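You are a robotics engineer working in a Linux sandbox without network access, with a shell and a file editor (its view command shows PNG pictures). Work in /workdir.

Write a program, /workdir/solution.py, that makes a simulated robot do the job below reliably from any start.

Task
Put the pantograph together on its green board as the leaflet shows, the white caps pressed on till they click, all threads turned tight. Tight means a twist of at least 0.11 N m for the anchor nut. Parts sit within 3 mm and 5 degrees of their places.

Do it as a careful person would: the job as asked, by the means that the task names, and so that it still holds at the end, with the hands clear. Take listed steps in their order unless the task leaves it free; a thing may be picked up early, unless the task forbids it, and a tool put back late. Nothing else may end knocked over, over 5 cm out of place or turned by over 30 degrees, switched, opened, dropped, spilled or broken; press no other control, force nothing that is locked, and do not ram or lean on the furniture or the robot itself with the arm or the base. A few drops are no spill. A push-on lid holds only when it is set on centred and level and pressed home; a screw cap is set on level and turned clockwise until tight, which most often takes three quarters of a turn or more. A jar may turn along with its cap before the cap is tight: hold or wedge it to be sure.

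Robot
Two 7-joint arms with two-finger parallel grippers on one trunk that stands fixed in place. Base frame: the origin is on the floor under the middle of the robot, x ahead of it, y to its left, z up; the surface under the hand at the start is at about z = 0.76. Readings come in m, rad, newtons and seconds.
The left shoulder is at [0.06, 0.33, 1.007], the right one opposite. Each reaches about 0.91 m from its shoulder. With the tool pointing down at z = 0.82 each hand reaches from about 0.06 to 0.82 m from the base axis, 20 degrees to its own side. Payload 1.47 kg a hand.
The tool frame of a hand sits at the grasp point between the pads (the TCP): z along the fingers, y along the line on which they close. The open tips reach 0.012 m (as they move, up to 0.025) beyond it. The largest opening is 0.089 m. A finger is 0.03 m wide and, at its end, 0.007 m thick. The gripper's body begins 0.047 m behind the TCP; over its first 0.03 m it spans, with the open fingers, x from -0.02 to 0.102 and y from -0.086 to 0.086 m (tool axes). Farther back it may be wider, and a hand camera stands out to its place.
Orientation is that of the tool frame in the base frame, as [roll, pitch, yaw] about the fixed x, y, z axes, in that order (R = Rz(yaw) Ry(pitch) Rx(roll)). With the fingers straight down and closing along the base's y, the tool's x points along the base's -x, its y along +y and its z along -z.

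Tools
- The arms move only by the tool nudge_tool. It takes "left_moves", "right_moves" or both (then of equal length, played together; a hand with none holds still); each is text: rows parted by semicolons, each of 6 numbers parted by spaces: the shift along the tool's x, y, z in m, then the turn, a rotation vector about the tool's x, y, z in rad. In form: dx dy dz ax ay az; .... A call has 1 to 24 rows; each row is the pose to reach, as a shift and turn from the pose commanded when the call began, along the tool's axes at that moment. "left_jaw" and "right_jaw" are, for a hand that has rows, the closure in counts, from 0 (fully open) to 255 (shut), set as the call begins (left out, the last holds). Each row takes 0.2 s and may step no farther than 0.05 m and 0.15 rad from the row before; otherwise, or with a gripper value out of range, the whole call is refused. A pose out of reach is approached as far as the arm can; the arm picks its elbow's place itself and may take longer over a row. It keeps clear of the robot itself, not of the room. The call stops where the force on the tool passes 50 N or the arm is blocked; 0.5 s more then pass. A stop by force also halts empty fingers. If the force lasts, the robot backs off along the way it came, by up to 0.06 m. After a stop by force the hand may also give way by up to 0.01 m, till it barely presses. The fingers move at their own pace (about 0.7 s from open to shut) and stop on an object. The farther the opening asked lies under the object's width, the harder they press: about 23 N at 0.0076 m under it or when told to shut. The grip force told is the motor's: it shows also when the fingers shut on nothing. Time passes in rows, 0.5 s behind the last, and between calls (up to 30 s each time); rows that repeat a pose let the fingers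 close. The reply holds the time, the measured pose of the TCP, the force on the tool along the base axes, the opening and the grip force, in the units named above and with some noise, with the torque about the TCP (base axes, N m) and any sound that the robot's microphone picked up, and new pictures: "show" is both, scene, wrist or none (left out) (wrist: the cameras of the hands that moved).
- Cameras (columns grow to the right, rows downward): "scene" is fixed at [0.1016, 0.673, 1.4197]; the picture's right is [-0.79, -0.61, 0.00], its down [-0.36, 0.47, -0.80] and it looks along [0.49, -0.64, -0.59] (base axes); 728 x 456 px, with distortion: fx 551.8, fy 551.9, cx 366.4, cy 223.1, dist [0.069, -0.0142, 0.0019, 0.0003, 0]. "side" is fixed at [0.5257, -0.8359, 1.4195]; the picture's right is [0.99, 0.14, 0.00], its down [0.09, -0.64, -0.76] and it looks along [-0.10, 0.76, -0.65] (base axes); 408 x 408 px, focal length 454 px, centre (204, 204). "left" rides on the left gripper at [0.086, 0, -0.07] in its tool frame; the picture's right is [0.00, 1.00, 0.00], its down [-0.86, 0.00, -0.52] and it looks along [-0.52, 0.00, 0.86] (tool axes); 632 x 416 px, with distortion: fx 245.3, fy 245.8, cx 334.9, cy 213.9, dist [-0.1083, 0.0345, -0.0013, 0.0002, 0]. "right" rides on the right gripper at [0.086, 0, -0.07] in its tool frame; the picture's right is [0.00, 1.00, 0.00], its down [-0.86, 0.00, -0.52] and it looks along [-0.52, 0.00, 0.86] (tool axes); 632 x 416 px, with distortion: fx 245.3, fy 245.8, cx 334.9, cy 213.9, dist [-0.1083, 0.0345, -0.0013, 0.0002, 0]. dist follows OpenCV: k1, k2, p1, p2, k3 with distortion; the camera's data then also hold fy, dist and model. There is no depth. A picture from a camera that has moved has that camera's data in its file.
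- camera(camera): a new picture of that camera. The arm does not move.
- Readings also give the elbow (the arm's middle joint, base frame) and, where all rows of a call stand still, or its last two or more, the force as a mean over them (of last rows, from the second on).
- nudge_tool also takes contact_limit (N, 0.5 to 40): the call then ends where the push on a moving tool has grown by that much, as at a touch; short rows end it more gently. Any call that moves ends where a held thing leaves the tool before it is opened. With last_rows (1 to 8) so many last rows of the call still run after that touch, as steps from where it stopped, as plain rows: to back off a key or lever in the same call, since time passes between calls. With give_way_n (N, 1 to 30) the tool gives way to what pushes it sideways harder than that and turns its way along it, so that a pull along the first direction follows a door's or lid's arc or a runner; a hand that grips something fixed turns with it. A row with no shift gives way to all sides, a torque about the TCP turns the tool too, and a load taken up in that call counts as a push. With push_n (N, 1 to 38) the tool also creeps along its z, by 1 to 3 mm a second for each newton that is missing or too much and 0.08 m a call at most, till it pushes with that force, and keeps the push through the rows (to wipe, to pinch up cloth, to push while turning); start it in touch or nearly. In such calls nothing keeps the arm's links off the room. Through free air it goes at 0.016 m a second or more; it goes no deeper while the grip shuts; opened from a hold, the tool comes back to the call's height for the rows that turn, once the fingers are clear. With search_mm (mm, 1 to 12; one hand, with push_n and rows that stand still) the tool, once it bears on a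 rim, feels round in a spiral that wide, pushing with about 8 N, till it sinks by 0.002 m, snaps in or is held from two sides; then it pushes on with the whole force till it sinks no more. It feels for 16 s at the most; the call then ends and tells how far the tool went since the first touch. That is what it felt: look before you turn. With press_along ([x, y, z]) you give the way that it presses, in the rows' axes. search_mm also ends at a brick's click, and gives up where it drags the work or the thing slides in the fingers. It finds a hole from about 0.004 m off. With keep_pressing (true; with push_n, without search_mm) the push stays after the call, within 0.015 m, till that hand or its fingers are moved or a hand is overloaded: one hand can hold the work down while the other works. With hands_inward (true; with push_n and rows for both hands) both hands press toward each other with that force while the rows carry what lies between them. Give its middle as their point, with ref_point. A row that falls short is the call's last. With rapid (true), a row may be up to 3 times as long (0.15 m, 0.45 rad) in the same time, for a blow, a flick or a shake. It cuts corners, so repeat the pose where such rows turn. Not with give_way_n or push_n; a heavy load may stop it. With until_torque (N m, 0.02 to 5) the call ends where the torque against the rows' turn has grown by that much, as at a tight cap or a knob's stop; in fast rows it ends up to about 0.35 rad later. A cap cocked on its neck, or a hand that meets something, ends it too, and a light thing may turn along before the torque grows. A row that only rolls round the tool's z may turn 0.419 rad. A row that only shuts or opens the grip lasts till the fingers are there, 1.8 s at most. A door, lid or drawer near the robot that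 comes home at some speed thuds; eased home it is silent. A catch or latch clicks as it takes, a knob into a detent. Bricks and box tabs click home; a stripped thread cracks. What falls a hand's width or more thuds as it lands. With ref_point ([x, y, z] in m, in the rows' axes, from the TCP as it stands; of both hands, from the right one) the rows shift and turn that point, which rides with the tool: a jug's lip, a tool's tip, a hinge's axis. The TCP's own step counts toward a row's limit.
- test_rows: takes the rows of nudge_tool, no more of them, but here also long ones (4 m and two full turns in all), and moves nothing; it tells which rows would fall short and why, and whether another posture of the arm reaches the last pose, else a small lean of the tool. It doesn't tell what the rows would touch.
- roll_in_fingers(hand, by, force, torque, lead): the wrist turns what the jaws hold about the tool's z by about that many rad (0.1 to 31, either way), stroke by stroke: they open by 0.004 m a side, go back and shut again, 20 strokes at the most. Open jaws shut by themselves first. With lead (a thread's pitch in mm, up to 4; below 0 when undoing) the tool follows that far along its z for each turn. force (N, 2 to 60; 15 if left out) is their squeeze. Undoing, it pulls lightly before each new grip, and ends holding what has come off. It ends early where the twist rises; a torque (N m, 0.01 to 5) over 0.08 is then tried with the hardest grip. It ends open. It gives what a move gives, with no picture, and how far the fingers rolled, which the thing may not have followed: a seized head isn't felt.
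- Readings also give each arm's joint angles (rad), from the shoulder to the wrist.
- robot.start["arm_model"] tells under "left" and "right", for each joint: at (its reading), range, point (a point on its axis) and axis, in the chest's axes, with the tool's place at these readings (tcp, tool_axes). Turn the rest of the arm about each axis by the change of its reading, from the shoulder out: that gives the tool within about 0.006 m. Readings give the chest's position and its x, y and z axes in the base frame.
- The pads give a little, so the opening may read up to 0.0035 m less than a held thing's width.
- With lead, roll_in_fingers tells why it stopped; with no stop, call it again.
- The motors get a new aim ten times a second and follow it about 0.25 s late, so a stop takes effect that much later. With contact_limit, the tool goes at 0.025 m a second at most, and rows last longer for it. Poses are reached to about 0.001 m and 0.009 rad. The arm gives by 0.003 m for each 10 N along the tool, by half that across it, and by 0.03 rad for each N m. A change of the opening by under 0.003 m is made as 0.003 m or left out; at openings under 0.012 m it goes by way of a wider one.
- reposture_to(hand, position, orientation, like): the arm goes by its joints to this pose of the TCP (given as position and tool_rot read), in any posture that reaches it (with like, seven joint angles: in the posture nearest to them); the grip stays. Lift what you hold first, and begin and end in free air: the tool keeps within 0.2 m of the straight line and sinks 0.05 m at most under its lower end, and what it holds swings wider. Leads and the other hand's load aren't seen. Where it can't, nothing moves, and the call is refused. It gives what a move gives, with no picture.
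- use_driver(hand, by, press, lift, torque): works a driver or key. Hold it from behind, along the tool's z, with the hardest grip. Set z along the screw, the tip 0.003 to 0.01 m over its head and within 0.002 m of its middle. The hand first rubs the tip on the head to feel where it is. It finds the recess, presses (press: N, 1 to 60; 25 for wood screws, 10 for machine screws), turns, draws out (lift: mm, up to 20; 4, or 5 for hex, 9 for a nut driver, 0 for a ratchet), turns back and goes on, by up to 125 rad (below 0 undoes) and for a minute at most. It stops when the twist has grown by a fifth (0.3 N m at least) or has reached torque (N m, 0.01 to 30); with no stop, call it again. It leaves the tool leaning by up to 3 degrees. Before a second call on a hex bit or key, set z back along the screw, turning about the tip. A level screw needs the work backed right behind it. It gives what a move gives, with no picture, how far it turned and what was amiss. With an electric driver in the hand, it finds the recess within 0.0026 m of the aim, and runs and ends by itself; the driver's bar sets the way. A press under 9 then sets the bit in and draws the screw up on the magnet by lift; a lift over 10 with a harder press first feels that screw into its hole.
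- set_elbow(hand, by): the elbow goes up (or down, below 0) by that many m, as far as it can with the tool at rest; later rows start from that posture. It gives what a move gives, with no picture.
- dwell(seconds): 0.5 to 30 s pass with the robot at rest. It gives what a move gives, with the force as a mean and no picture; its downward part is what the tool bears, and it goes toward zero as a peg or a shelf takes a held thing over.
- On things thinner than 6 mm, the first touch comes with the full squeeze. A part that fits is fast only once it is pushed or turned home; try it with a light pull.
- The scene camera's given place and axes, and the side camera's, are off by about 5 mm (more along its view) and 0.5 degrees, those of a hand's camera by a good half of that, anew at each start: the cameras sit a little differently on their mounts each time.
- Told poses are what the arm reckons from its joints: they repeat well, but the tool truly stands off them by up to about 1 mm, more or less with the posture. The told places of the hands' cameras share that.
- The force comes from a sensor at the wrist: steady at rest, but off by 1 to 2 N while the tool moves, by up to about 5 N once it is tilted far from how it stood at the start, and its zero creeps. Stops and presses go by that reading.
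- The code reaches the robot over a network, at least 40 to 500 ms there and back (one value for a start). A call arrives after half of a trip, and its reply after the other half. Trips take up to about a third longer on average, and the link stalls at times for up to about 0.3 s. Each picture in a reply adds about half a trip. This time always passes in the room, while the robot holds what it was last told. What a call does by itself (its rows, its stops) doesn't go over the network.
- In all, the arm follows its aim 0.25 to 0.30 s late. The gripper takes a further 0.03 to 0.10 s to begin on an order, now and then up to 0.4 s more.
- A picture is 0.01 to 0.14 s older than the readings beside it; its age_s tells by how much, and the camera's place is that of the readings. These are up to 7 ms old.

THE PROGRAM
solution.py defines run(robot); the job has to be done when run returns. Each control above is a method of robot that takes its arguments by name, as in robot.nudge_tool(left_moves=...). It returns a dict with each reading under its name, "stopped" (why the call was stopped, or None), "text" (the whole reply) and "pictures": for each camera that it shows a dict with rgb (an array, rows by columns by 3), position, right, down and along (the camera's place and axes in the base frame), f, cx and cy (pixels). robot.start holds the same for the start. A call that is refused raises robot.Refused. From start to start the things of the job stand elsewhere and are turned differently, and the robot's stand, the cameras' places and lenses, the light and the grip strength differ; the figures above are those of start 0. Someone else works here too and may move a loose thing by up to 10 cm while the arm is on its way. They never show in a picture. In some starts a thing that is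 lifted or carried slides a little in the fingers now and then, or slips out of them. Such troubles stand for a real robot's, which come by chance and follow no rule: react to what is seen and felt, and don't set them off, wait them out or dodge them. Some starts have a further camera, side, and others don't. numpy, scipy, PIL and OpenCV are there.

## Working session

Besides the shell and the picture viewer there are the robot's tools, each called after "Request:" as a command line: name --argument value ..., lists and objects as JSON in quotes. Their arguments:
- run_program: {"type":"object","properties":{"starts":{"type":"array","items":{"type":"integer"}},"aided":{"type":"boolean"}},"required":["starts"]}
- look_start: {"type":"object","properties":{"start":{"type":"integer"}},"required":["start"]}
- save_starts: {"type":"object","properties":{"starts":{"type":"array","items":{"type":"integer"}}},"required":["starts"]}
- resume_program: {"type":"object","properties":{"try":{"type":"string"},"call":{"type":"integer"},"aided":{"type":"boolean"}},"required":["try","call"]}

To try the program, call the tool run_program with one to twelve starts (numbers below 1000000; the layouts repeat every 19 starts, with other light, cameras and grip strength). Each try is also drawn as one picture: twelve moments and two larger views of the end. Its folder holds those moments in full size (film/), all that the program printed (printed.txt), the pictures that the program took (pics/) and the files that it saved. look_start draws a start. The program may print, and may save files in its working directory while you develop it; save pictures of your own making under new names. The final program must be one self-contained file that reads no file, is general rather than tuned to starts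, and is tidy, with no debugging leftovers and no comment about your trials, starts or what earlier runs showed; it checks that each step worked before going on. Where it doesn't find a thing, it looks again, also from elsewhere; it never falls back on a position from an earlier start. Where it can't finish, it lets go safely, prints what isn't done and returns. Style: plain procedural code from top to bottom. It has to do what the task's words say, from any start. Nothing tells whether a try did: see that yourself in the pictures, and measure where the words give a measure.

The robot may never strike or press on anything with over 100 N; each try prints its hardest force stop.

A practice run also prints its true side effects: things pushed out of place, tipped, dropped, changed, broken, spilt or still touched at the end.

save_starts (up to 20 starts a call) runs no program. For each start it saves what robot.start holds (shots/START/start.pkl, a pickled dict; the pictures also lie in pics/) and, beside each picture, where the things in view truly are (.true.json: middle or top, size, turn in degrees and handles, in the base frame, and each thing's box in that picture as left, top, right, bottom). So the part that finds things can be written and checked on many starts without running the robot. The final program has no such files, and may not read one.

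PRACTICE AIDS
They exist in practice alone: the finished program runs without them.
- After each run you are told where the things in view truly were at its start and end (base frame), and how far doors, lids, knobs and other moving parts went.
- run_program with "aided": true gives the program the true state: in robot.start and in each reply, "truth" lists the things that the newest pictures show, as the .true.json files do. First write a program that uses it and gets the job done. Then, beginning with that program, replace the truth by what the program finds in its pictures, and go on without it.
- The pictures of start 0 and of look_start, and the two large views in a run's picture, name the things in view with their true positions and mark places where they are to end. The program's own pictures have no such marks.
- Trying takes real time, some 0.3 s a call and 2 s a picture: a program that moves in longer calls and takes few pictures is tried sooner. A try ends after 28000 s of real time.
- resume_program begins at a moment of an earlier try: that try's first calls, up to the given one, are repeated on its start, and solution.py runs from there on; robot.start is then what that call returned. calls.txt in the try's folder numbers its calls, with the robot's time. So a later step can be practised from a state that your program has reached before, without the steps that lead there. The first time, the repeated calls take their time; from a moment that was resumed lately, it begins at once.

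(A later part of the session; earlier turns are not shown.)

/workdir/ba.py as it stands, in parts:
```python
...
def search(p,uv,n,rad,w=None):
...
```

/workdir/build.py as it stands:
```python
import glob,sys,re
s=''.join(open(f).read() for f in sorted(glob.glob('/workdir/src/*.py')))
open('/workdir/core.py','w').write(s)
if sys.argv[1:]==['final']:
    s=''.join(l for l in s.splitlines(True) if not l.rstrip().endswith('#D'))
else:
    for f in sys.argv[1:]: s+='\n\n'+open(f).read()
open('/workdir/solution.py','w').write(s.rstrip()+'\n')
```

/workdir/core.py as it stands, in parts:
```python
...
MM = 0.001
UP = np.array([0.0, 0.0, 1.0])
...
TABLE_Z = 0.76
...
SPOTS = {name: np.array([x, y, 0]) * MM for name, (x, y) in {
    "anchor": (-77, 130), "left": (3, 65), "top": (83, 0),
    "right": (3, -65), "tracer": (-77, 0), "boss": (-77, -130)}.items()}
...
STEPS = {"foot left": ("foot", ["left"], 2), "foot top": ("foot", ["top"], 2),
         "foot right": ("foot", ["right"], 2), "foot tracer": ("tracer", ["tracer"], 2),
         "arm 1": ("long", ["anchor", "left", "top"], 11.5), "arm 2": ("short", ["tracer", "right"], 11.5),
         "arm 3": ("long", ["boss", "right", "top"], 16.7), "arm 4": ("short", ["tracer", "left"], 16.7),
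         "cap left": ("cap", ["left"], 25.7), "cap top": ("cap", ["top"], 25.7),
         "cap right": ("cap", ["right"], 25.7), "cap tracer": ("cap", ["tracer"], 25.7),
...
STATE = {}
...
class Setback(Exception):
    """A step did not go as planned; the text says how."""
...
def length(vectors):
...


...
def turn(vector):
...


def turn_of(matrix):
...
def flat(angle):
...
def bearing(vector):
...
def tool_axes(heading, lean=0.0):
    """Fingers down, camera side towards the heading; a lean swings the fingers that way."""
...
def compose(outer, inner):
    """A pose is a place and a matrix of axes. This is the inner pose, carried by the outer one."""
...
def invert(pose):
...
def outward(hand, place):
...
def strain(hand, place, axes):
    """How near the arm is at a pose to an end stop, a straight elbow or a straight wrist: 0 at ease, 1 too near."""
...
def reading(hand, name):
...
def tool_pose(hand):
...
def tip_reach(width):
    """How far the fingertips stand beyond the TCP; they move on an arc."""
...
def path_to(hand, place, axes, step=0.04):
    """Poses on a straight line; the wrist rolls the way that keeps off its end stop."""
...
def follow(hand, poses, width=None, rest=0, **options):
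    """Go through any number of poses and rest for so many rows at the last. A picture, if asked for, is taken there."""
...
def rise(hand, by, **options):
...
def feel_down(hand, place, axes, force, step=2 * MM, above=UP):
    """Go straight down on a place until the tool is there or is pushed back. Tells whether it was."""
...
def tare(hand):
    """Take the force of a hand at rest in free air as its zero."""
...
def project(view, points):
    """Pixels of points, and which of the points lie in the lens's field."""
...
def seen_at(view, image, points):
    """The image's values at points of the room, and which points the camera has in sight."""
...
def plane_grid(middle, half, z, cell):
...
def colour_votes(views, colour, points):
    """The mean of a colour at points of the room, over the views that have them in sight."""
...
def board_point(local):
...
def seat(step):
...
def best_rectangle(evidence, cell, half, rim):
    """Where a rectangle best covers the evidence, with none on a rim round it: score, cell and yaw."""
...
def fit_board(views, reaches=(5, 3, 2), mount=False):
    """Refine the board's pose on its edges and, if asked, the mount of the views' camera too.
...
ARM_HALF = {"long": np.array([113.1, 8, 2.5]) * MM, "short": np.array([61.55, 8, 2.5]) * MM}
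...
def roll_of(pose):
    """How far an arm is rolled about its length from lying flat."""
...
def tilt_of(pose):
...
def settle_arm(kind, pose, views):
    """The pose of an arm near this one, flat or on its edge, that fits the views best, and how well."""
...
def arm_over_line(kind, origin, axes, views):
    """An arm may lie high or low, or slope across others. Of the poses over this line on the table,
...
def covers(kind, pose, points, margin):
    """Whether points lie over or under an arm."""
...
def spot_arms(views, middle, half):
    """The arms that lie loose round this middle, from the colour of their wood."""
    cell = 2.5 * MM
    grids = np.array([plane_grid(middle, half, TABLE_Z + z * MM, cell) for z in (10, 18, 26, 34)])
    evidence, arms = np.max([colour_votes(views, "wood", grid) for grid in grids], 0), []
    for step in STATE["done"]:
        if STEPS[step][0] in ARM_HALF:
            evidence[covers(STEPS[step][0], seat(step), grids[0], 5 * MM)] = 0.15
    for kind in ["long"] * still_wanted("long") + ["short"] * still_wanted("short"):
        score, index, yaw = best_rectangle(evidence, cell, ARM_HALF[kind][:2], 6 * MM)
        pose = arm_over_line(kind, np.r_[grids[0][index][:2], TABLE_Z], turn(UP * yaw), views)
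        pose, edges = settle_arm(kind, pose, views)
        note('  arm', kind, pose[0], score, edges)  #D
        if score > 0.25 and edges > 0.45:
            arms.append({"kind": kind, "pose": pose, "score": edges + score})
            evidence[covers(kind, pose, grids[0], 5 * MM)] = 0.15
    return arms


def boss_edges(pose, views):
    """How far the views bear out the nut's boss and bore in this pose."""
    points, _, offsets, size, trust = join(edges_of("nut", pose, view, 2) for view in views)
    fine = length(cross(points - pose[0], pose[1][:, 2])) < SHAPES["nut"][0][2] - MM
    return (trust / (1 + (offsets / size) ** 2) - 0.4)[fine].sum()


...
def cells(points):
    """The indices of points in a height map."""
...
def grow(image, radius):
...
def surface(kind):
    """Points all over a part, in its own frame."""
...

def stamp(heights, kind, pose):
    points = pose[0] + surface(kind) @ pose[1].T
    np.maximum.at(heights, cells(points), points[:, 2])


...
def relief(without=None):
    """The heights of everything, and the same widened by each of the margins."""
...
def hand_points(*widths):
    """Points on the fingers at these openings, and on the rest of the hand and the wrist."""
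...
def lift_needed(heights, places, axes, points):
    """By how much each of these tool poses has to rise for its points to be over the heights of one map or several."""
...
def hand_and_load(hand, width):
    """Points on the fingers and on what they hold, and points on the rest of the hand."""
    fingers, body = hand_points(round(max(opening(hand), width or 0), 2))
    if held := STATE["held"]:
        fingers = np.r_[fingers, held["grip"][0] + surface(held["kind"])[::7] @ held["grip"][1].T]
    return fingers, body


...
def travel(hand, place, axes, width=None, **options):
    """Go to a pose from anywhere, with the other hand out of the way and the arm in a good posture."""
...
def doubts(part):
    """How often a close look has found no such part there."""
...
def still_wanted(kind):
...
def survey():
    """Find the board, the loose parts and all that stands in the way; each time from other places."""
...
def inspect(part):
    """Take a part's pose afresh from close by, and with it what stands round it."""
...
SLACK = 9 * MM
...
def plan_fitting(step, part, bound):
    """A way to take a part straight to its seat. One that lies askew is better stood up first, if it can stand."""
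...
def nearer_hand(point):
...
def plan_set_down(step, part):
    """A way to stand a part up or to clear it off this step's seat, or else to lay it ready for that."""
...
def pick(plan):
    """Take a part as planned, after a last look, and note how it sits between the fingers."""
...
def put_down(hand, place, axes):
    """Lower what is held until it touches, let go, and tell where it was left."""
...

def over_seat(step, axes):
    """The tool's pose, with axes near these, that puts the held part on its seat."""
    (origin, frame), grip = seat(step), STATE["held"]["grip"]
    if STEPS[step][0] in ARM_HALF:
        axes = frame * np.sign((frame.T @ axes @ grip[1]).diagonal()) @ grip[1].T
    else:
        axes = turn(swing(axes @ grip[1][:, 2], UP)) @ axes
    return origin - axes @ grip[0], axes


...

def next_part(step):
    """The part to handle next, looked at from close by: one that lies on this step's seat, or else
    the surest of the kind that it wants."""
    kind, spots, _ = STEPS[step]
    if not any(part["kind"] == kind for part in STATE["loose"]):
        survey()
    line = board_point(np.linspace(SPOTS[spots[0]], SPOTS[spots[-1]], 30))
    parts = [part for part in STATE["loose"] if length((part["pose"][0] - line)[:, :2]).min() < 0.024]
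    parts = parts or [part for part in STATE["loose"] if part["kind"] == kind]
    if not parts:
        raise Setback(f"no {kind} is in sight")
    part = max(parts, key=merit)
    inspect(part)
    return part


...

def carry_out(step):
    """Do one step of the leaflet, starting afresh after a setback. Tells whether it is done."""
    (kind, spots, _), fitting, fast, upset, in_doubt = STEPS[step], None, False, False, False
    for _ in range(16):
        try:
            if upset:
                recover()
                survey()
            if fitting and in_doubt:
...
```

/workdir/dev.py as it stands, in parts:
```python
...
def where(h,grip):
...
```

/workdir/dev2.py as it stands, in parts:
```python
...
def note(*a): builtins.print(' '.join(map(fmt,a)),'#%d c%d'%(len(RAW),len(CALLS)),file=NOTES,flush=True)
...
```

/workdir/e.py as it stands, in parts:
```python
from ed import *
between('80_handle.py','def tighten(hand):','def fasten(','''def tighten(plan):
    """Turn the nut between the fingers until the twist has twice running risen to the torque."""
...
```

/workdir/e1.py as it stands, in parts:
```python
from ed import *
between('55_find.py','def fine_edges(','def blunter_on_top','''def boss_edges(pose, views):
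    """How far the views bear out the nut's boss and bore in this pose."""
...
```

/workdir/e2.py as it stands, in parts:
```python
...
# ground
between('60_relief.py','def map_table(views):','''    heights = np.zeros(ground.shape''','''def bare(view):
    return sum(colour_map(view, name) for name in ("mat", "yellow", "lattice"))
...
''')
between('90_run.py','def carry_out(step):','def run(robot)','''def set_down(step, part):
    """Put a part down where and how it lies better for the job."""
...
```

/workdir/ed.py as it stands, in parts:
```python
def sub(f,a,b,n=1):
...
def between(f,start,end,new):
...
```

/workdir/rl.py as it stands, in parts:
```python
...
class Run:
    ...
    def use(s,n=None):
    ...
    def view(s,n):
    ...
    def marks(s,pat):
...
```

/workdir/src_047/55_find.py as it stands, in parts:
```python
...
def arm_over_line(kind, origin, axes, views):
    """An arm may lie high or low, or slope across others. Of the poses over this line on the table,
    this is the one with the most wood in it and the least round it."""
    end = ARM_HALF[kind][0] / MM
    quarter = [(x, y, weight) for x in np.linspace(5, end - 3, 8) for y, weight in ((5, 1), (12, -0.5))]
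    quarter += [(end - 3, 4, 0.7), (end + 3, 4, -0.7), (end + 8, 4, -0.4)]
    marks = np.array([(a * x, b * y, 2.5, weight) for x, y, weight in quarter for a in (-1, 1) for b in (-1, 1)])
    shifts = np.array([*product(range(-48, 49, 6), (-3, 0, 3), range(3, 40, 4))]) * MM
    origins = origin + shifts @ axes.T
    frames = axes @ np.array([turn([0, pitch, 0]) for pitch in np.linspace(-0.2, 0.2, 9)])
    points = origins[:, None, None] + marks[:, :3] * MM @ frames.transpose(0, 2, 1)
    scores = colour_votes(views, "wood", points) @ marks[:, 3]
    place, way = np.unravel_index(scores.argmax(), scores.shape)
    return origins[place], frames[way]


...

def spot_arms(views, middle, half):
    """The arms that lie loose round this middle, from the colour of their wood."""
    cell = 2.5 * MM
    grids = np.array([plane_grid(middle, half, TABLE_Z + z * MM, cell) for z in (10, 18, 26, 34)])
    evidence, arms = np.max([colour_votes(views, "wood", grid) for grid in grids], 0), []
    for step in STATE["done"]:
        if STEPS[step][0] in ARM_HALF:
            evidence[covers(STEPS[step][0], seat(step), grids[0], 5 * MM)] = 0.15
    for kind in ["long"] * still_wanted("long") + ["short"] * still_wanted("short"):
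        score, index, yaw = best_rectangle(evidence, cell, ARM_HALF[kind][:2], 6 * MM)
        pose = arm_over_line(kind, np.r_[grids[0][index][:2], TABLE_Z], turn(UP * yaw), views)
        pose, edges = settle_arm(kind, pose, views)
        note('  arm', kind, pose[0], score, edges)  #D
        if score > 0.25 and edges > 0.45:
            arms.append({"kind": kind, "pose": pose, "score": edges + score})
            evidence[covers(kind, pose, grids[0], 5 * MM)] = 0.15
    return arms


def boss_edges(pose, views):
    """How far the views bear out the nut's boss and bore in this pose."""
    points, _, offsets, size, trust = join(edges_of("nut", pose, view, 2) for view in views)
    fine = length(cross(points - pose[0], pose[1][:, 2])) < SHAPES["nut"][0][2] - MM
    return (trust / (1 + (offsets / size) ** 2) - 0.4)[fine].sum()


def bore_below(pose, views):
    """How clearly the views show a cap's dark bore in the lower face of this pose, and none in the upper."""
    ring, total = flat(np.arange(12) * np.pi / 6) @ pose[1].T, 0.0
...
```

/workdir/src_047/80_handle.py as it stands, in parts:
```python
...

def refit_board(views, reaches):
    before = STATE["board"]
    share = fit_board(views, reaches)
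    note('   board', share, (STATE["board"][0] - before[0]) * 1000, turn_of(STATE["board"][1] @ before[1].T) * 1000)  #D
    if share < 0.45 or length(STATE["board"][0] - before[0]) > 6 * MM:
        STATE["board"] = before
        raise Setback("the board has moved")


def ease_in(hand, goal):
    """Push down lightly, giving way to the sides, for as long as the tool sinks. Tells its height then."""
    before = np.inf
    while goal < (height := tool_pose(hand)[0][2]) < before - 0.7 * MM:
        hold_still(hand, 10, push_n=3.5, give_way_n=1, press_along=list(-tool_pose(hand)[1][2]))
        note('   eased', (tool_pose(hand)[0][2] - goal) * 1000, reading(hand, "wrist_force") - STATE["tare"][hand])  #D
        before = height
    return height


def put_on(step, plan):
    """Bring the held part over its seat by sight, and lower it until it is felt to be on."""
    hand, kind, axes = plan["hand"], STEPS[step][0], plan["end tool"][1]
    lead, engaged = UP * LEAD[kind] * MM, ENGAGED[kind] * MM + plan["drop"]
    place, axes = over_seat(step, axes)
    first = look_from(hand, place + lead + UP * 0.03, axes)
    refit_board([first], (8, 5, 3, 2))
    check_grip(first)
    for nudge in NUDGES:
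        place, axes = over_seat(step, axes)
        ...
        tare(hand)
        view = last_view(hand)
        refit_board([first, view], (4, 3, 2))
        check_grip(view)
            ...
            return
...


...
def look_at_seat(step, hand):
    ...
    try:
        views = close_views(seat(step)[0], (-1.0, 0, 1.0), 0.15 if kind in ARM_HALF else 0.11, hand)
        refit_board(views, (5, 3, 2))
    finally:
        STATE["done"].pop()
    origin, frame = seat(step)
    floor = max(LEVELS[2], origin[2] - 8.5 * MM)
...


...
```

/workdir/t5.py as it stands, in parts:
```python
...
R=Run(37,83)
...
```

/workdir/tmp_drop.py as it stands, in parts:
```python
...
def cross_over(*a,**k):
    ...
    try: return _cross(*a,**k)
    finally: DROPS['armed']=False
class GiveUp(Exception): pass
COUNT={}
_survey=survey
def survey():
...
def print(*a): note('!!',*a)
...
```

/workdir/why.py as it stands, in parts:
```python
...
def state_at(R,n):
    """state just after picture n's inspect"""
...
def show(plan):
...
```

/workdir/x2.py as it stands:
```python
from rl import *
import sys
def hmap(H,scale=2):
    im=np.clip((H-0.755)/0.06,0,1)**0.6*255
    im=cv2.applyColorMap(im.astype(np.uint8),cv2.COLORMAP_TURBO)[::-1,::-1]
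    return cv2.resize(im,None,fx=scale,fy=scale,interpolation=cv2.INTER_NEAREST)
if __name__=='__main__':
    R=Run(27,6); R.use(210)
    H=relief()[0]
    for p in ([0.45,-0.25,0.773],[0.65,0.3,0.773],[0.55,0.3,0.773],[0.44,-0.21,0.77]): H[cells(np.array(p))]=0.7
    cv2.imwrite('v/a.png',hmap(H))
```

```bash
cd /workdir && cat ed.py && python3 - <<'E'
from ed import *
between('80_handle.py','def refit_board','def ease_in','''def refit_board(views):
    """Follow the board from close by. A wide search may be drawn to what stands beside it, so a narrow one is tried too."""
    before, fits = STATE["board"], []
    for reaches in ((3, 2, 2), (8, 5, 3, 2)):
        fits.append((fit_board(views, reaches), STATE["board"]))
        STATE["board"] = before
    share, board = max(fits, key=lambda fit: fit[0])
    note('   board', share, (board[0] - before[0]) * 1000, turn_of(board[1] @ before[1].T) * 1000)  #D
    if share < 0.42 or length(board[0] - before[0]) > 6 * MM:
        raise Setback("the board has moved")
    STATE["board"] = board


''')
sub('80_handle.py','refit_board([first], (8, 5, 3, 2))','refit_board([first])')
sub('80_handle.py','refit_board([first, view], (4, 3, 2))','refit_board([first, view])')
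sub('80_handle.py','''        refit_board(views, (5, 3, 2))
    finally:
        STATE["done"].pop()
''','''    finally:
        STATE["done"].pop()
    refit_board(views)
''')
E
python3 build.py dev2.py tmp_drop.py; cat > x5.py <<'E'
from rl import *
import re,core
out=[]
for run,ss in ((47,(208,209,212)),(49,(222,223,218))):
  for s in ss:
    try: R=Run(run,s)
    except Exception as e: continue
    for n,l in R.marks('^check'):
        step=re.match(r'check (.*?) \[',l).group(1)
        R.use(n); views=[R.view(k) for k in (n-2,n-1,n)]
        if len({v['hand'] for v in views})>1 or any(abs(v['width']-0.04)>0.004 for v in views): continue
        b=STATE['board']; a=fit_board(views,(5,3,2)); b1=STATE['board']; STATE['board']=b
        STATE['done']=[d for d in STATE['done'] if d!=step]; got=[]
        core.note=lambda *x: got.append(x)
        try: refit_board(views)
        except Setback: pass
        out.append((a,got[0][1],length(STATE['board'][0]-b1[0])*1000,length(turn_of(STATE['board'][1]@b1[1].T))*1000,step))
o=np.array([x[:4] for x in out]); print(len(o)); print(np.percentile(o,[0,5,50,95,100],axis=0).round(2))
for x in sorted(out,key=lambda x:-x[2])[:5]: print(np.round(x[:4],2),x[4])
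E
python3 x5.py
```

```text
def sub(f,a,b,n=1):
    s=open('/workdir/src/'+f).read(); assert a in s,(f,a); assert n==0 or s.count(a)==1,('many',f,a); open('/workdir/src/'+f,'w').write(s.replace(a,b))
def between(f,start,end,new):
    s=open('/workdir/src/'+f).read(); i=s.index(start); j=s.index(end,i) if end else len(s); open('/workdir/src/'+f,'w').write(s[:i]+new+s[j:])
111
[[0.45 0.63 0.   0.05]
 [0.61 0.73 0.01 0.06]
 [0.85 0.82 0.03 0.24]
 [0.94 0.92 0.41 2.32]
 [0.98 0.95 0.84 5.32]]
[0.85 0.74 0.84 5.32] arm 1
[0.46 0.82 0.73 4.63] arm 1
[0.81 0.77 0.7  1.71] arm 1
[0.88 0.85 0.61 2.23] arm 1
[0.78 0.89 0.5  3.52] arm 2
```

```bash
cd /workdir && cat tmp_res.py; cat why.py; sed -n '/no way to take/q;p' runs/049_start220/notes.txt | tail -12 | cut -c1-160; sed -n 276,281p runs/049_start220/calls.txt | cut -c1-150
```

```text
_begin=begin
def begin(robot):
    _begin(robot)
    for kind,x,y in (('long',0.677,0.441),('long',0.674,0.391),('short',0.671,0.341)):
        STATE["cleats"]+=[np.array([x,y,0.776])+s*0.6*ARM_HALF[kind][0]*flat(np.radians(-3)) for s in (-1,1)]
    STATE["done"]=list(STEPS)[:6]
def assemble():
    move('left',tool_pose('left')[0]*[1,1,0]+UP*0.95)
    STATE["board"]=np.array([0.661,0.071,0.772]),turn(UP*np.radians(4))
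    STATE["home"] = STATE["board"][0]
    STATE["table"] = np.full((2 * MAP_HALF / CELL).round().astype(int), TABLE_Z, np.float32)
    for hand in ("right", "left"):
        calibrate(hand)
    for step in list(STEPS)[6:8]:
        if not carry_out(step):
            return
        STATE["done"].append(step)
from rl import *
from x2 import hmap
def state_at(R,n):
    """state just after picture n's inspect"""
    R.use(min(n+1,len(R.RAW))); STATE['shunned']=[]; STATE['held']=None
    sv=[x for t,m,x in R.LOG if t=='survey' and m<=n][-1]; STATE['table']=sv['table'].copy()
def part_near(kind,p): return min([q for q in STATE['loose'] if q['kind']==kind],key=lambda q:length(q['pose'][0]-p))
def local_map(p,r=90,s=2):
    H=np.pad(relief()[0],r); c=cells(np.array(p)); return hmap(H[c[0]:c[0]+2*r,c[1]:c[1]+2*r],s)
def show(plan):
    if not plan: print(None); return
    st=compose(plan['start'],invert(plan['hold']))
    print(plan['hand'],round(plan['cost'],2),plan['hold'][0]*1000,'lean',np.degrees(np.arcsin(st[1][2,:2])).round(),np.degrees(np.arcsin(plan['end tool'][1][2,0])).round(),'head',np.degrees(bearing(st[1][:,0])).round(),np.degrees(bearing(plan['end tool'][1][:,0])).round(),plan['end'][0],np.degrees([bearing(plan['end'][1][:,2]),tilt_of(plan['end'])]).round(),'drop',round(plan['drop']*1000,1))
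def stances(part,choices,hand,k=4):
    maps=relief(without=part); w=grips(part,None)[0]; out=[]
    for cost,hold in grips(part,None)[1]:
        st=best_stance(hand,choices,hold,w,maps,20)
        if st:
            out.append((round(cost+st[0],2),np.round(hold[0]*1000,1).tolist(),np.degrees(np.arcsin(st[2][1][2,:2])).round().tolist()))
    print(hand,len(out),sorted(out)[:k])
def reasons(part,choices,hand,manner=None,top=6):
    maps=relief(without=part); w,ways=grips(part,manner); out=[]; f,b=hand_points(w,w+SLACK)
    for cost,hold in ways:
        axes=choices[1]@hold[1].T; pl=choices[0]-axes@hold[0]; lean=np.degrees(np.arccos(np.clip(-axes[:,2,2],-1,1))); k=lean<61
        if not k.any(): continue
        axes,pl,lean=axes[k],pl[k],lean[k]
        lf=(lift_needed(maps[1],pl,axes,f)+0.0007)*1000; lb=(lift_needed(maps[1],pl,axes,b)+0.002)*1000
        out+=[(max(a,0)+max(c,0),round(cost,2),round(a,1),round(c,1),int(l),int(np.degrees(bearing(x[:,0]))),p,x) for a,c,l,p,x in zip(lf,lb,lean,pl,axes)]
    out.sort(key=lambda o:o[:2]); print(hand,manner,len(out),'clear',sum(o[0]==0 for o in out))
    for o in out[:top]: print('   ',[float(x) for x in o[1:6]],strain(hand,o[6],o[7]),elbow_up(hand,o[6],o[7])[0])
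hover long [0.5 -0.6 -0.0] 0.86 #154 c248
!! arm 3: the right hand was stopped: stopped in row 6 (right hand): the held thing left the tool; the commanded pose is now the measured one #154 c250
survey board 0.86 [0.516 -0.022 0.772] #170 c270
  arm long [0.509 0.157 0.763] 0.46 0.67 #170 c270
  arm short [0.514 0.199 0.777] 0.64 0.84 #170 c270
  blobs grey 15 0 [1.19 1.14 1.05 1.03 0.93 0.55 0.51 0.48 0.47] #170 c270
  blobs red 0 0 [] #170 c270
  blobs brass 5 1 [1.07 1.03 0.72 0.54 0.51 0.42] #170 c270
  found [[short [0.514 0.199 0.777] 1.48 1] [cap [0.41 -0.252 0.773] 1.19 0] [cap [0.483 -0.292 0.773] 1.14 0] [long [0.509 0.157 0.763] 1.13 1] [nut [0.519 -0.
   board 0.60 [0.8 0.2 -0.4] [-6.0 -1.1 1.0] #173 c274
check arm 3 [[-0.5 -0.6 -5.1] [-0.1 -1.2 1.8]] 1.96 0.20 0.09 #173 c274
inspect long 0.72 [0.509 0.157 0.763] 0.47 [0.16 0.16 0.17] #176 c279
276 984.1 s nudge_tool
277 984.9 s nudge_tool
278 989.0 s nudge_tool
279 993.1 s nudge_tool
280 995.4 s nudge_tool
281 1000.4 s nudge_tool
```

```bash
cd /workdir && python3 - <<'E'
from ed import *
sub('60_relief.py','''def stamp(heights, kind, pose):
    points = pose[0] + surface(kind) @ pose[1].T
''','''def skin(kind, pose):
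    return pose[0] + surface(kind) @ pose[1].T


def stamp(heights, kind, pose):
    points = skin(kind, pose)
''')
sub('60_relief.py','held["grip"][0] + surface(held["kind"])[::7] @ held["grip"][1].T]','skin(held["kind"], held["grip"])[::7]]')
s=open('src/70_plan.py').read().rstrip('\n')+'''


def plan_sliding(part):
    """An arm that lies flat and hemmed in can be slid under the shut fingertips. This is the hand, its pose
    on the arm, and the shift that wins the most room for the fingers beside it; or None."""
    (origin, frame), (reach, half, thick) = part["pose"], ARM_HALF[part["kind"]]
    maps, hand = relief(without=part), nearer_hand(origin)
    axes = tool_axes(bearing(frame[:, 0] * np.sign(frame[:, 0] @ flat(outward(hand, origin)))))
    line = origin + np.outer(np.linspace(half - reach, reach - half, 21), frame[:, 0])
    middle = origin + np.outer([-0.025, 0, 0.025], frame[:, 0])
    # The table's edge is not mapped, but the table reaches a little beyond whatever lies on it.
    ground = np.where(grow(maps[0], 0.02) > TABLE_Z, maps[0], 0)
    tops = (line[6:-6, None] + np.outer([0, -4 * MM, 4 * MM], frame[:, 1])).reshape(-1, 3)
    tops = tops[np.argsort(length(tops - origin))] + UP * (thick + tip_reach(0))

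    def free(margin, places, *widths):
        return lift_needed(maps[margin], places, axes[None], np.concatenate(hand_points(*widths))) < 0

    def room(shift):
        return min(free(2, line + shift + UP * (tip_reach(2 * half) - MM), 2 * half, 2 * half + SLACK).sum(), 8)

    def rubs(shift):
        return (maps[(slice(1, 4), *cells(line + shift))] > line[:, 2]).sum()

    best, most = None, room(0) + 1
    for way in flat(bearing(frame[:, 0]) + np.arange(12) * np.pi / 6):
        places = tops[free(1, tops, 0)]
        for shift in np.outer(np.arange(5, 120, 5) * MM, way):
            places = places[free(1, places + shift, 0)]
            borne = np.abs(ground[cells(middle + shift)] + thick - origin[2]).max() < 2.5 * MM
            if not (borne and len(places)) or rubs(shift) > rubs(0) + 4 or strain(hand, places[0] + shift, axes) == 1:
                break
            if (gain := room(shift) - 15 * length(shift)) > most:
                best, most = (hand, places[0], axes, shift), gain
    return best

'''
open('src/70_plan.py','w').write(s+'\n')
sub('80_handle.py','''def over_seat(step''','''def slide(part, hand, place, axes, shift):
    """Set the shut fingertips on a part and draw it along."""
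    travel(hand, place + UP * 0.015, axes, 0, rest=3)
    tare(hand)
    if feel_down(hand, place - UP * 3 * MM, axes, 3, step=MM):
        follow(hand, path_to(hand, tool_pose(hand)[0] + shift, axes, 6 * MM), rest=2, push_n=4)
        part["pose"] = part["pose"][0] + shift, part["pose"][1]
    note('SLID', hand, shift * 1000, (tool_pose(hand)[0] - place) * 1000, reading(hand, "wrist_force") - STATE["tare"][hand])  #D
    rise(hand, 0.03)


def over_seat(step''')
between('90_run.py','def next_part','def carry_out','''def lying_near(points, distance):
    """The loose parts that come within a distance of these points, seen from above."""
    return [part for part in STATE["loose"]
            if length((skin(part["kind"], part["pose"])[::9, None] - points)[..., :2]).min() < distance]


def next_part(step):
    """The part to handle next, looked at from close by: one that lies on this step's seat, or else the
    surest of the kind that it wants. If that could not be taken before, what lies against it may go first."""
    kind, spots, _ = STEPS[step]
    if not any(part["kind"] == kind for part in STATE["loose"]):
        survey()
    parts = lying_near(board_point(np.linspace(SPOTS[spots[0]], SPOTS[spots[-1]], 30)), 0.014)
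    parts = parts or [part for part in STATE["loose"] if part["kind"] == kind]
    if not parts:
        raise Setback(f"no {kind} is in sight")
    part = max(parts, key=merit)
    if doubts(part):
        part = max(lying_near(skin(part["kind"], part["pose"])[::9], 0.012), key=merit)
    inspect(part)
    return part


def set_down(step, part):
    """Put a part down where and how it lies better for the job, or slide it there."""
    if plan := plan_set_down(step, part):
        note('SET DOWN', step, plan["hand"], plan["cost"], plan["hold"][0] * 1000, np.degrees(np.arcsin(plan["end tool"][1][2, 0])), plan["end"][0], np.degrees(tilt_of(plan["end"])), plan["drop"] * 1000)  #D
        pick(plan)
        pose = put_down(plan["hand"], *compose(plan["end"], invert(plan["hold"])))
        STATE["loose"].append({"kind": part["kind"], "pose": pose, "score": 9, "laid": True})
    elif part["kind"] in ARM_HALF and (way := plan_sliding(part)):
        slide(part, *way)
    else:
        STATE["phantoms"].append((part["kind"], part["pose"][0]))
        raise Setback(f"there is no way to take a {part['kind']} as it lies")


''')
between('55_find.py','''    for kind in ["long"] * still_wanted''','def boss_edges','''    for kind in ARM_HALF:
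        # The leaflet shows arms too, so there are tries to spare.
        untried, wanted = evidence.copy(), len(arms) + still_wanted(kind)
        for _ in range(5):
            if len(arms) == wanted:
                break
            score, index, yaw = best_rectangle(untried, cell, ARM_HALF[kind][:2], 6 * MM)
            rough = arm_over_line(kind, np.r_[grids[0][index][:2], TABLE_Z], turn(UP * yaw), views)
            pose, edges = settle_arm(kind, rough, views)
            note('  arm', kind, pose[0], score, edges)  #D
            untried[covers(kind, (grids[0][index], turn(UP * yaw)), grids[0], 5 * MM)] = 0.15
            if score > 0.25 and edges > 0.45:
                arms.append({"kind": kind, "pose": pose, "score": edges + score})
                taken = covers(kind, pose, grids[0], 5 * MM)
                evidence[taken] = untried[taken] = 0.15
    return arms


''')
E
python3 build.py dev2.py tmp_drop.py; cat > x5.py <<'E'
from why import *
import core,time
for s,kind in ((220,'long'),(222,'short'),(217,'short')):
    R=Run(49,s); n=R.marks('no way to take')[0][0]; state_at(R,n); STATE['loose']=R.RAW[n]['loose']; STATE['done']=R.RAW[n]['done']
    for p in STATE['loose']:
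        if p['kind'] in ARM_HALF:
            t=time.process_time(); w=plan_sliding(p); print(s,p['kind'],p['pose'][0],np.degrees(roll_of(p['pose'])).round(),w and (w[0],(w[1]-p['pose'][0])*1000,w[3]*1000),round(time.process_time()-t,1))
            if s==217: show(plan_set_down('arm 2',p))
            elif w:
                p['pose']=p['pose'][0]+w[3],p['pose'][1]; step=[k for k in STEPS if k not in STATE['done']][0]
                show(plan_fitting(step,p,4) or plan_set_down(step,p))
E
python3 x5.py; python3 ea.py 49 216 217 219 220 222 223
```

```text
220 short [0.51 0.2  0.78] 2.0 None 0.1
220 long [0.51 0.16 0.76] 0.0 ('left', array([ 0.  ,  0.  , 26.73]), array([-109.84,    5.92,    0.  ])) 0.5
right 0.64 [55.    0.   22.95] lean [-0.  0.] -0.0 head -3.0 41.0 [ 0.52 -0.09  0.79] [99.  0.] drop 0.0
222 short [0.65 0.16 0.78] 35.0 None 0.1
217 short [0.52 0.13 0.77] 0.0 None 0.1
None
217 long [0.52 0.15 0.77] 33.0 None 0.1
right 1.07 [79.7   0.   14.98] lean [-5. -0.] -5.0 head 173.0 91.0 [0.41 0.21 0.77] [0. 0.] drop 2.5
217 short [0.52 0.17 0.77] 17.0 None 0.1
None
216 146 MISS short [556.  16. 788.] -20.0 0 [0.786, 0.791]
216 180 MISS short [556.  16. 788.] -20.0 0 [0.786, 0.791]
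216 209 MISS short [556.  16. 788.] -20.0 0 [0.786, 0.791]
216 225 MISS short [556.  16. 788.] -20.0 0 [0.786, 0.791]
219 132 MISS short [453. 202. 779.] -23.0 0 [0.777, 0.782]
219 165 MISS short [451. 203. 779.] -32.0 0 [0.777, 0.782]
219 189 MISS short [455. 203. 779.] -34.0 0 [0.777, 0.782]
219 230 MISS short [455. 203. 779.] -34.0 0 [0.777, 0.782]
223 253 MISS short [675. 244. 789.] -19.0 14 [0.772, 0.806]
223 292 MISS short [675. 244. 789.] -19.0 14 [0.772, 0.806]
223 326 MISS short [675. 244. 789.] -19.0 14 [0.772, 0.806]
223 342 MISS short [675. 244. 789.] -19.0 14 [0.772, 0.806]
good 96 bad 12 cpu 246 [np.float64(1.02), np.float64(1.02), np.float64(1.03), np.float64(1.05), np.float64(1.1), np.float64(1.12), np.float64(1.13), np.float64(1.13)]
```

```bash
cd /workdir && python3 - <<'E'
from ed import *
sub('70_plan.py','''    (origin, frame), (reach, half, thick) = part["pose"], ARM_HALF[part["kind"]]
    maps, hand = relief(without=part), nearer_hand(origin)
''','''    (origin, frame), (reach, half, _) = part["pose"], ARM_HALF[part["kind"]]
    maps, hand, top = relief(without=part), nearer_hand(origin), np.abs(frame[2, 1:]) @ ARM_HALF[part["kind"]][1:]
''')
sub('70_plan.py','''np.outer([0, -4 * MM, 4 * MM], frame[:, 1])''','np.outer([0, -4 * MM, 4 * MM], axes[:, 1])')
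sub('70_plan.py','UP * (thick + tip_reach(0))','UP * (top + tip_reach(0))')
sub('70_plan.py','+ thick - origin[2]','+ top - origin[2]')
sub('70_plan.py','An arm that lies flat and hemmed in','An arm that is hemmed in')
E
python3 build.py dev2.py tmp_drop.py; sed -i "s/((220,'long'),(222,'short'),(217,'short'))/((222,'short'),)/" x5.py; python3 x5.py
cat > x6.py <<'E'
from ea import *
ims=[]
core.note=lambda *a: print(*a)
for s,n,c in ((216,209,[0.556,0.016,0.788]),(223,326,[0.675,0.244,0.789])):
    R=Run(49,s); R.use(n); x=[x for t,m,x in R.LOG if t=='survey' and m==n][0]; STATE['board']=x['board']
    views=[R.view(k) for k in range(n-15,n+1)]; views=[v for v in views if v['width']>0.08]
    spot_arms(views,STATE['home'],[0.26,0.52]); c=np.array(c)
    vs=sorted([v for v in views if seen_at(v,v['clear'],c[None])[1][0]],key=lambda v:length(v['place']-c))[:2]
    for v in vs:
        p=project(v,c)[0]; im=cv2.getRectSubPix(pic(v,0.6),(200,160),tuple(map(float,p))); ims.append(cv2.resize(im,None,fx=1.6,fy=1.6))
    grids = np.array([plane_grid(c, 0.1, TABLE_Z + z * MM, 2.5*MM) for z in (10, 18, 26, 34)])
    ev=np.max([colour_votes(views, "wood", grid) for grid in grids], 0); ims.append(cv2.cvtColor(cv2.resize((ev*255).astype(np.uint8),(320,256)),cv2.COLOR_GRAY2BGR))
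cv2.imwrite('v/a.png',np.vstack([np.hstack(ims[:3]),np.hstack(ims[3:])]))
E
python3 x6.py
```

```text
222 short [0.65 0.16 0.78] 35.0 ('left', array([ 2.22,  3.33, 30.83]), array([22.41, 11.08,  0.  ])) 0.7
left 0.52 [-30.     0.    20.45] lean [-0.  0.] 0.0 head -34.0 -26.0 [0.68 0.18 0.77] [0. 0.] drop 2.7
  arm short [ 0.63 -0.03  0.79] 0.2833209 0.2337284005885123
  arm short [0.55 0.   0.8 ] 0.26611817 0.22081927252918682
  arm short [0.79 0.07 0.79] 0.2649957 0.23682352980161278
  arm short [ 0.75 -0.12  0.79] 0.20975135 0.12634992593511793
  arm short [0.76 0.07 0.79] 0.17828695 0.13700942381657646
  arm short [0.7  0.23 0.8 ] 0.39366215 0.17618302015333678
  arm short [0.87 0.25 0.79] 0.25572357 0.24608269334585056
  arm short [0.85 0.08 0.8 ] 0.1969598 0.149876384577646
  arm short [0.88 0.27 0.81] 0.17813277 0.28510202864829587
  arm short [0.74 0.1  0.77] 0.16780034 0.19896173684091528
```

View /workdir/v/a.png

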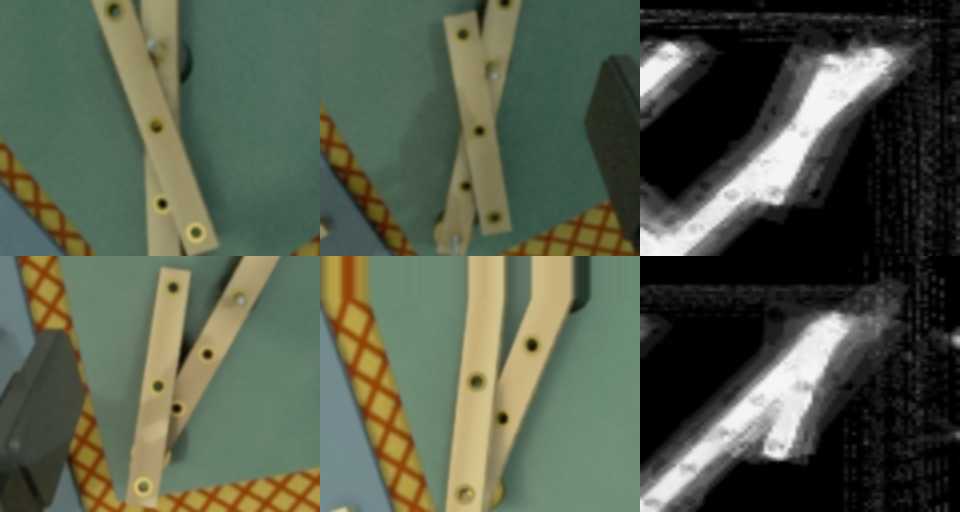

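```bash
cd /workdir && python3 - <<'E'
from ed import *
between('55_find.py','def spot_arms','def boss_edges','''def spot_arms(views, middle, half):
    """The arms that lie loose round this middle, from the colour of their wood. The wood of an arm that
    is known counts for less, and so does that of a patch that has been tried, such as on the leaflet."""
    cell = 2.5 * MM
    grids = np.array([plane_grid(middle, half, TABLE_Z + z * MM, cell) for z in (10, 18, 26, 34)])
    wood, arms = np.max([colour_votes(views, "wood", grid) for grid in grids], 0), []
    known = [(STEPS[step][0], seat(step)) for step in STATE["done"] if STEPS[step][0] in ARM_HALF]

    def under(some, points):
        return sum((covers(*arm, points, 5 * MM) for arm in some), np.zeros(points.shape[:-1])) > 0

    for kind in ARM_HALF:
        tried, wanted = [], len(arms) + still_wanted(kind)
        while len(arms) < wanted and len(tried) < 4:
            evidence = wood * np.where(under(known + tried, grids[0]), np.float32(0.4), 1)
            score, index, yaw = best_rectangle(evidence, cell, ARM_HALF[kind][:2], 6 * MM)
            line = grids[0][index] * [1, 1, 0] + UP * TABLE_Z, turn(UP * yaw)
            pose, edges = settle_arm(kind, arm_over_line(kind, *line, views), views)
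            note('  arm', kind, pose[0], score, edges, under(known, skin(kind, pose)).mean())  #D
            if score > 0.25 and edges > 0.45 and under(known, skin(kind, pose)).mean() < 0.9:
                arms.append({"kind": kind, "pose": pose, "score": edges + score})
                known.append((kind, pose))
            else:
                tried.append((kind, line))
    return arms


''')
sub('55_find.py','np.linspace(-0.2, 0.2, 9)','np.linspace(-0.3, 0.3, 13)')
E
python3 build.py dev2.py tmp_drop.py; python3 x6.py;  (python3 ea.py 49 216 217 219 220 > o1.txt & python3 ea.py 49 218 221 222 223 > o2.txt; wait; cat o1.txt o2.txt | sed 's/np.float64//g')
```

```text
  arm short [0.56 0.02 0.79] 0.3161168 0.7106087521657044 0.5817757009345794
  arm short [0.67 0.24 0.79] 0.402719 0.6878925959417607 0.433411214953271
219 132 MISS short [453. 202. 779.] -23.0 0 [0.777, 0.782]
219 165 MISS short [451. 203. 779.] -32.0 0 [0.777, 0.782]
219 189 MISS short [455. 203. 779.] -34.0 0 [0.777, 0.782]
219 230 MISS short [455. 203. 779.] -34.0 0 [0.777, 0.782]
good 61 bad 4 cpu 188 [(0.96), (1.0), (1.02), (1.02), (1.02), (1.03), (1.03), (1.13)]
223 342 MISS short [675. 244. 789.] -19.0 14 [0.772, 0.806]
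good 74 bad 1 cpu 188 [(0.85), (1.05), (1.09), (1.1), (1.12), (1.12), (1.15), (1.16)]
```

```bash
cd /workdir && ls runs | grep ^046 | tr '\n' ' '; S=$(ls runs | grep ^046 | sed 's/.*start//' | tr '\n' ' '); set -- $S; (python3 ea.py 46 $1 $2 $3 $4 > o1.txt & python3 ea.py 46 $5 $6 $7 $8 > o2.txt; wait; cat o1.txt o2.txt | sed 's/np.float64//g')
cat > mkres.py <<'E'
# mkres.py RUN START PATTERN LASTSTEP : a dev program that goes on from the first line matching PATTERN
from rl import *
import sys,re,base64
R=Run(int(sys.argv[1]),int(sys.argv[2])); n,l=R.marks(sys.argv[3])[0]; call=int(re.search(r' c(\d+)$',l).group(1))
st={k:R.ST[k] for k in ('mount','tint','home','cleats')}; st.update(board=R.RAW[n]['board'],done=R.RAW[n]['done'],working=R.RAW[n-1]['hand'],table=[x for t,m,x in R.LOG if t=='survey' and m<=n][-1]['table'])
import zlib
open('tmp_res.py','w').write(f'''import zlib,base64
def assemble():
    STATE.update(pickle.loads(zlib.decompress(base64.b64decode({base64.b64encode(zlib.compress(pickle.dumps(st)))!r}))))
    for step in list(STEPS)[len(STATE["done"]):{sys.argv[4]}]:
        if not carry_out(step): return
        STATE["done"].append(step)
''')
print('resume at call',call)
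E
python3 mkres.py 49 220 'no way to take' 7 && python3 build.py dev2.py tmp_res.py
```

```text
046_start200 046_start201 046_start202 046_start203 046_start204 046_start205 046_start206 046_start207 203 93 MISS short [672. 341. 776.] -4.0 0 [0.774, 0.779]
203 93    false long [672.14 343.91 782.37] 1 1.36
203 127 MISS short [672. 341. 776.] -4.0 0 [0.774, 0.779]
203 127    false long [672.17 343.99 782.19] 1 1.31
203 161 MISS short [667. 188. 782.] 15.0 9 [0.772, 0.793]
203 180 MISS short [667. 188. 782.] 15.0 9 [0.772, 0.793]
good 65 bad 4 cpu 161 [(0.95), (1.05), (1.08), (1.11), (1.11), (1.19), (1.19), (1.2)]
resume at call 279Traceback (most recent call last):
  File "/workdir/ea.py", line 26, in <module>
    for R,s,n,T in cases(int(sys.argv[1]),[int(a) for a in sys.argv[2:]]):
                   ~~~~~^^^^^^^^^^^^^^^^^^^^^^^^^^^^^^^^^^^^^^^^^^^^^^^^^
  File "/workdir/ea.py", line 17, in cases
    R=Run(run,s); seen=[]
  File "/workdir/rl.py", line 7, in __init__
    s.LOG,s.RAW,s.ST,s.CALLS=pickle.load(open(s.dir+'/log.pkl','rb')); s.use()
                                                                       ~~~~~^^
  File "/workdir/rl.py", line 10, in use
    STATE.clear(); STATE.update(s.ST)
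    ^^^^^
NameError: name 'STATE' is not defined
```

```bash
cd /workdir && head -5 vw.py; python3 ea.py 46 204 205 206 207 | sed 's/np.float64//g'; sed -i 's/for s,n,c in .*/for s,n,c in ((203,161,[0.667,0.188,0.782]),(203,180,[0.667,0.188,0.782])):/; s/Run(49/Run(46/' x6.py; python3 x6.py
```

```text
import sys
from off import *
def load(run):
    import glob
    d=glob.glob(f'/workdir/runs/{int(run):03d}_*')[0]
good 65 bad 0 cpu 108 [(1.0), (1.03), (1.06), (1.06), (1.12), (1.13), (1.14), (1.15)]
  arm long [0.67 0.19 0.79] 0.46887195 0.7502647865991235 0.1512987012987013
  arm short [0.87 0.19 0.76] 0.2940341 0.23945204931381073 0.0
  arm short [0.86 0.08 0.77] 0.26662362 0.27337749171970344 0.0
  arm short [0.87 0.22 0.79] 0.24503453 0.19115964144228748 0.0
  arm short [0.87 0.02 0.78] 0.21627313 0.2957510421205623 0.0
  arm long [0.67 0.19 0.79] 0.45703527 0.7457065166653819 0.15032467532467533
  arm short [0.88 0.26 0.78] 0.24296594 0.1734487789659104 0.0
  arm short [0.86 0.4  0.76] 0.21175729 0.23031816079639664 0.0
  arm short [0.63 0.04 0.78] 0.19483523 0.6752075371770704 1.0
  arm short [0.63 0.04 0.78] 0.19678174 0.6752075371770704 1.0
```

View /workdir/v/a.png

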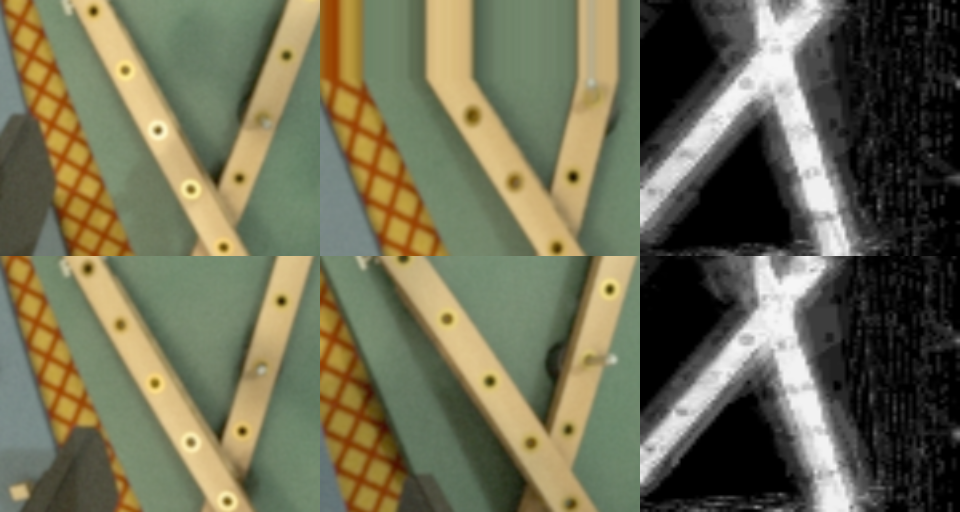

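Request:
resume_program --try "049_start220" --call 279 --aided true

```text
start 220: the program ran to its end; ended at 1512 s after 145 calls; force stops 0; side effects: none; picture: runs/050_start220/film.png
truly, at the start (base frame, m): setting board middle [0.518, -0.022, 0.778], turned -88.0 degrees; pivot foot middle [0.568, -0.401, 0.782], turned -158.0 degrees; pivot foot middle [0.478, -0.21, 0.779], turned -54.0 degrees; pivot foot middle [0.616, -0.316, 0.782], turned -105.0 degrees; tracer foot middle [0.45, -0.434, 0.778], turned -115.0 degrees; long arm middle [0.516, 0.351, 0.776], turned 0.0 degrees; long arm middle [0.516, 0.301, 0.776], turned 0.0 degrees; short arm middle [0.516, 0.251, 0.776], turned 0.0 degrees; short arm middle [0.516, 0.201, 0.776], turned 0.0 degrees; lead holder middle [0.405, -0.386, 0.773], turned -143.0 degrees; ring weight middle [0.477, -0.357, 0.771], turned -80.0 degrees; pivot cap middle [0.41, -0.252, 0.772], turned -45.0 degrees; pivot cap middle [0.64, -0.426, 0.77], turned -70.0 degrees; pivot cap middle [0.376, -0.327, 0.769], turned -87.0 degrees; pivot cap middle [0.483, -0.292, 0.772], turned 2.0 degrees; anchor nut middle [0.519, -0.415, 0.772], turned 148.0 degrees
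truly, at the end (base frame, m): setting board middle [0.517, -0.022, 0.778], turned -88.0 degrees; pivot foot middle [0.6, -0.019, 0.783], turned 3.0 degrees; pivot foot middle [0.523, -0.087, 0.783], turned -26.0 degrees; pivot foot middle [0.518, 0.043, 0.783], turned -63.0 degrees; tracer foot middle [0.44, -0.025, 0.783], turned 22.0 degrees; long arm middle [0.518, 0.043, 0.783], turned -37.0 degrees; long arm middle [0.523, -0.088, 0.789], turned 42.0 degrees; short arm middle [0.482, -0.056, 0.783], turned -37.0 degrees; short arm middle [0.516, 0.199, 0.776], turned -3.0 degrees; lead holder middle [0.405, -0.386, 0.773], turned -143.0 degrees; ring weight middle [0.477, -0.357, 0.771], turned -80.0 degrees; pivot cap middle [0.41, -0.252, 0.772], turned -45.0 degrees; pivot cap middle [0.64, -0.426, 0.77], turned -70.0 degrees; pivot cap middle [0.376, -0.327, 0.769], turned -87.0 degrees; pivot cap middle [0.483, -0.292, 0.772], turned 2.0 degrees; anchor nut middle [0.519, -0.415, 0.772], turned 148.0 degrees
arm 3: a long is not where it was seen
arm 3: a long is not where it was seen
arm 3: a part slipped out of the left hand
Not done: arm 4, cap left, cap top, cap right, cap tracer, nut, holder, ring.
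cpu 75 wall 280 sim 1512.5 pictures 96 calls 145
```

```bash
cd /workdir && grep -v "blobs\|found\|^   board" runs/050_start220/notes.txt | cut -c1-150
```

```text
survey board 0.84 [0.517 -0.022 0.772] #16 c21
  arm long [0.509 0.157 0.763] 0.48 0.68 0.00 #16 c21
  arm short [0.514 0.199 0.777] 0.65 0.86 0.00 #16 c21
inspect long 0.71 [0.509 0.157 0.763] 0.53 [0.17 0.17 0.17] #19 c26
SLID left [-109.8 5.9 0.0] [-109.7 6.4 -1.2] [2.1 0.2 3.8] #19 c29
inspect long 0.37 False False [0.16 0.16 0.17] #22 c33
!! arm 3: a long is not where it was seen #22 c33
survey board 0.82 [0.517 -0.021 0.772] #38 c51
  arm long [0.474 0.156 0.763] 0.47 0.68 0.00 #38 c51
  arm short [0.514 0.199 0.777] 0.64 0.84 0.00 #38 c51
inspect long 0.72 [0.474 0.156 0.763] 0.76 [0.16 0.17 0.16] #41 c56
SLID left [-74.9 4.1 0.0] [-75.2 4.3 -0.8] [1.8 1.3 4.0] #41 c59
inspect long 0.43 False False [0.17 0.17 0.16] #44 c63
!! arm 3: a long is not where it was seen #44 c63
survey board 0.83 [0.517 -0.021 0.772] #60 c83
  arm long [0.449 0.155 0.763] 0.50 0.70 0.00 #60 c83
  arm short [0.514 0.199 0.777] 0.67 0.89 0.00 #60 c83
inspect long 0.75 [0.45 0.155 0.763] 0.71 [0.17 0.17 0.17] #63 c88
SET DOWN arm 3 left 5.74 [105.0 0.0 23.0] 0.00 [0.548 0.088 0.774] 0.00 0.20 #63 c88
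hover long [-0.1 0.1 -0.2] 0.88 #64 c89
gripped long [-0.4 0.2 -0.5] 0.84 16.00 27.5 #65 c91
!! arm 3: a part slipped out of the left hand #65 c92
survey board 0.85 [0.517 -0.021 0.772] #81 c112
  arm long [0.448 0.155 0.763] 0.45 0.68 0.00 #81 c112
  arm short [0.514 0.199 0.777] 0.65 0.83 0.00 #81 c112
inspect long 0.75 [0.448 0.155 0.763] 0.22 [0.16 0.16 0.17] #84 c117
SET DOWN arm 3 left 5.81 [105.0 0.0 23.0] 0.00 [0.548 0.088 0.774] 0.00 0.20 #84 c117
hover long [-0.0 0.1 -0.1] 0.89 #85 c118
gripped long [0.1 0.5 -0.5] 0.77 16.00 26.8 #86 c120
inspect long 0.79 [0.548 0.088 0.775] 1.05 [0.17 0.16 0.17] #89 c129
PLAN arm 3 right 0.64 [-30.0 0.0 23.0] -0.04 41.33 0.00 1465.30 #89 c129
hover long [0.5 -0.0 -0.0] 0.92 #90 c132
gripped long [-1.3 0.3 0.0] 0.89 16.00 27.2 #91 c134
   in hand [-0.2 -0.0 0.0] [0.0 -3.5 0.3] 0.76 #92 c136
   in hand [0.0 -0.0 -0.0] [0.0 -0.5 0.3] 0.81 #93 c137
   touch [0.3 -0.2 -0.4] [0.1 0.0 0.6] #93 c138
check arm 3 [[0.6 -1.7 0.6] [-0.2 -0.9 0.0]] 0.35 0.75 0.81 #96 c143
!! Not done: arm 4, cap left, cap top, cap right, cap tracer, nut, holder, ring. #96 c145
!! cpu 75 wall 280 sim 1512.50 pictures 96 calls 145 #96 c145
```

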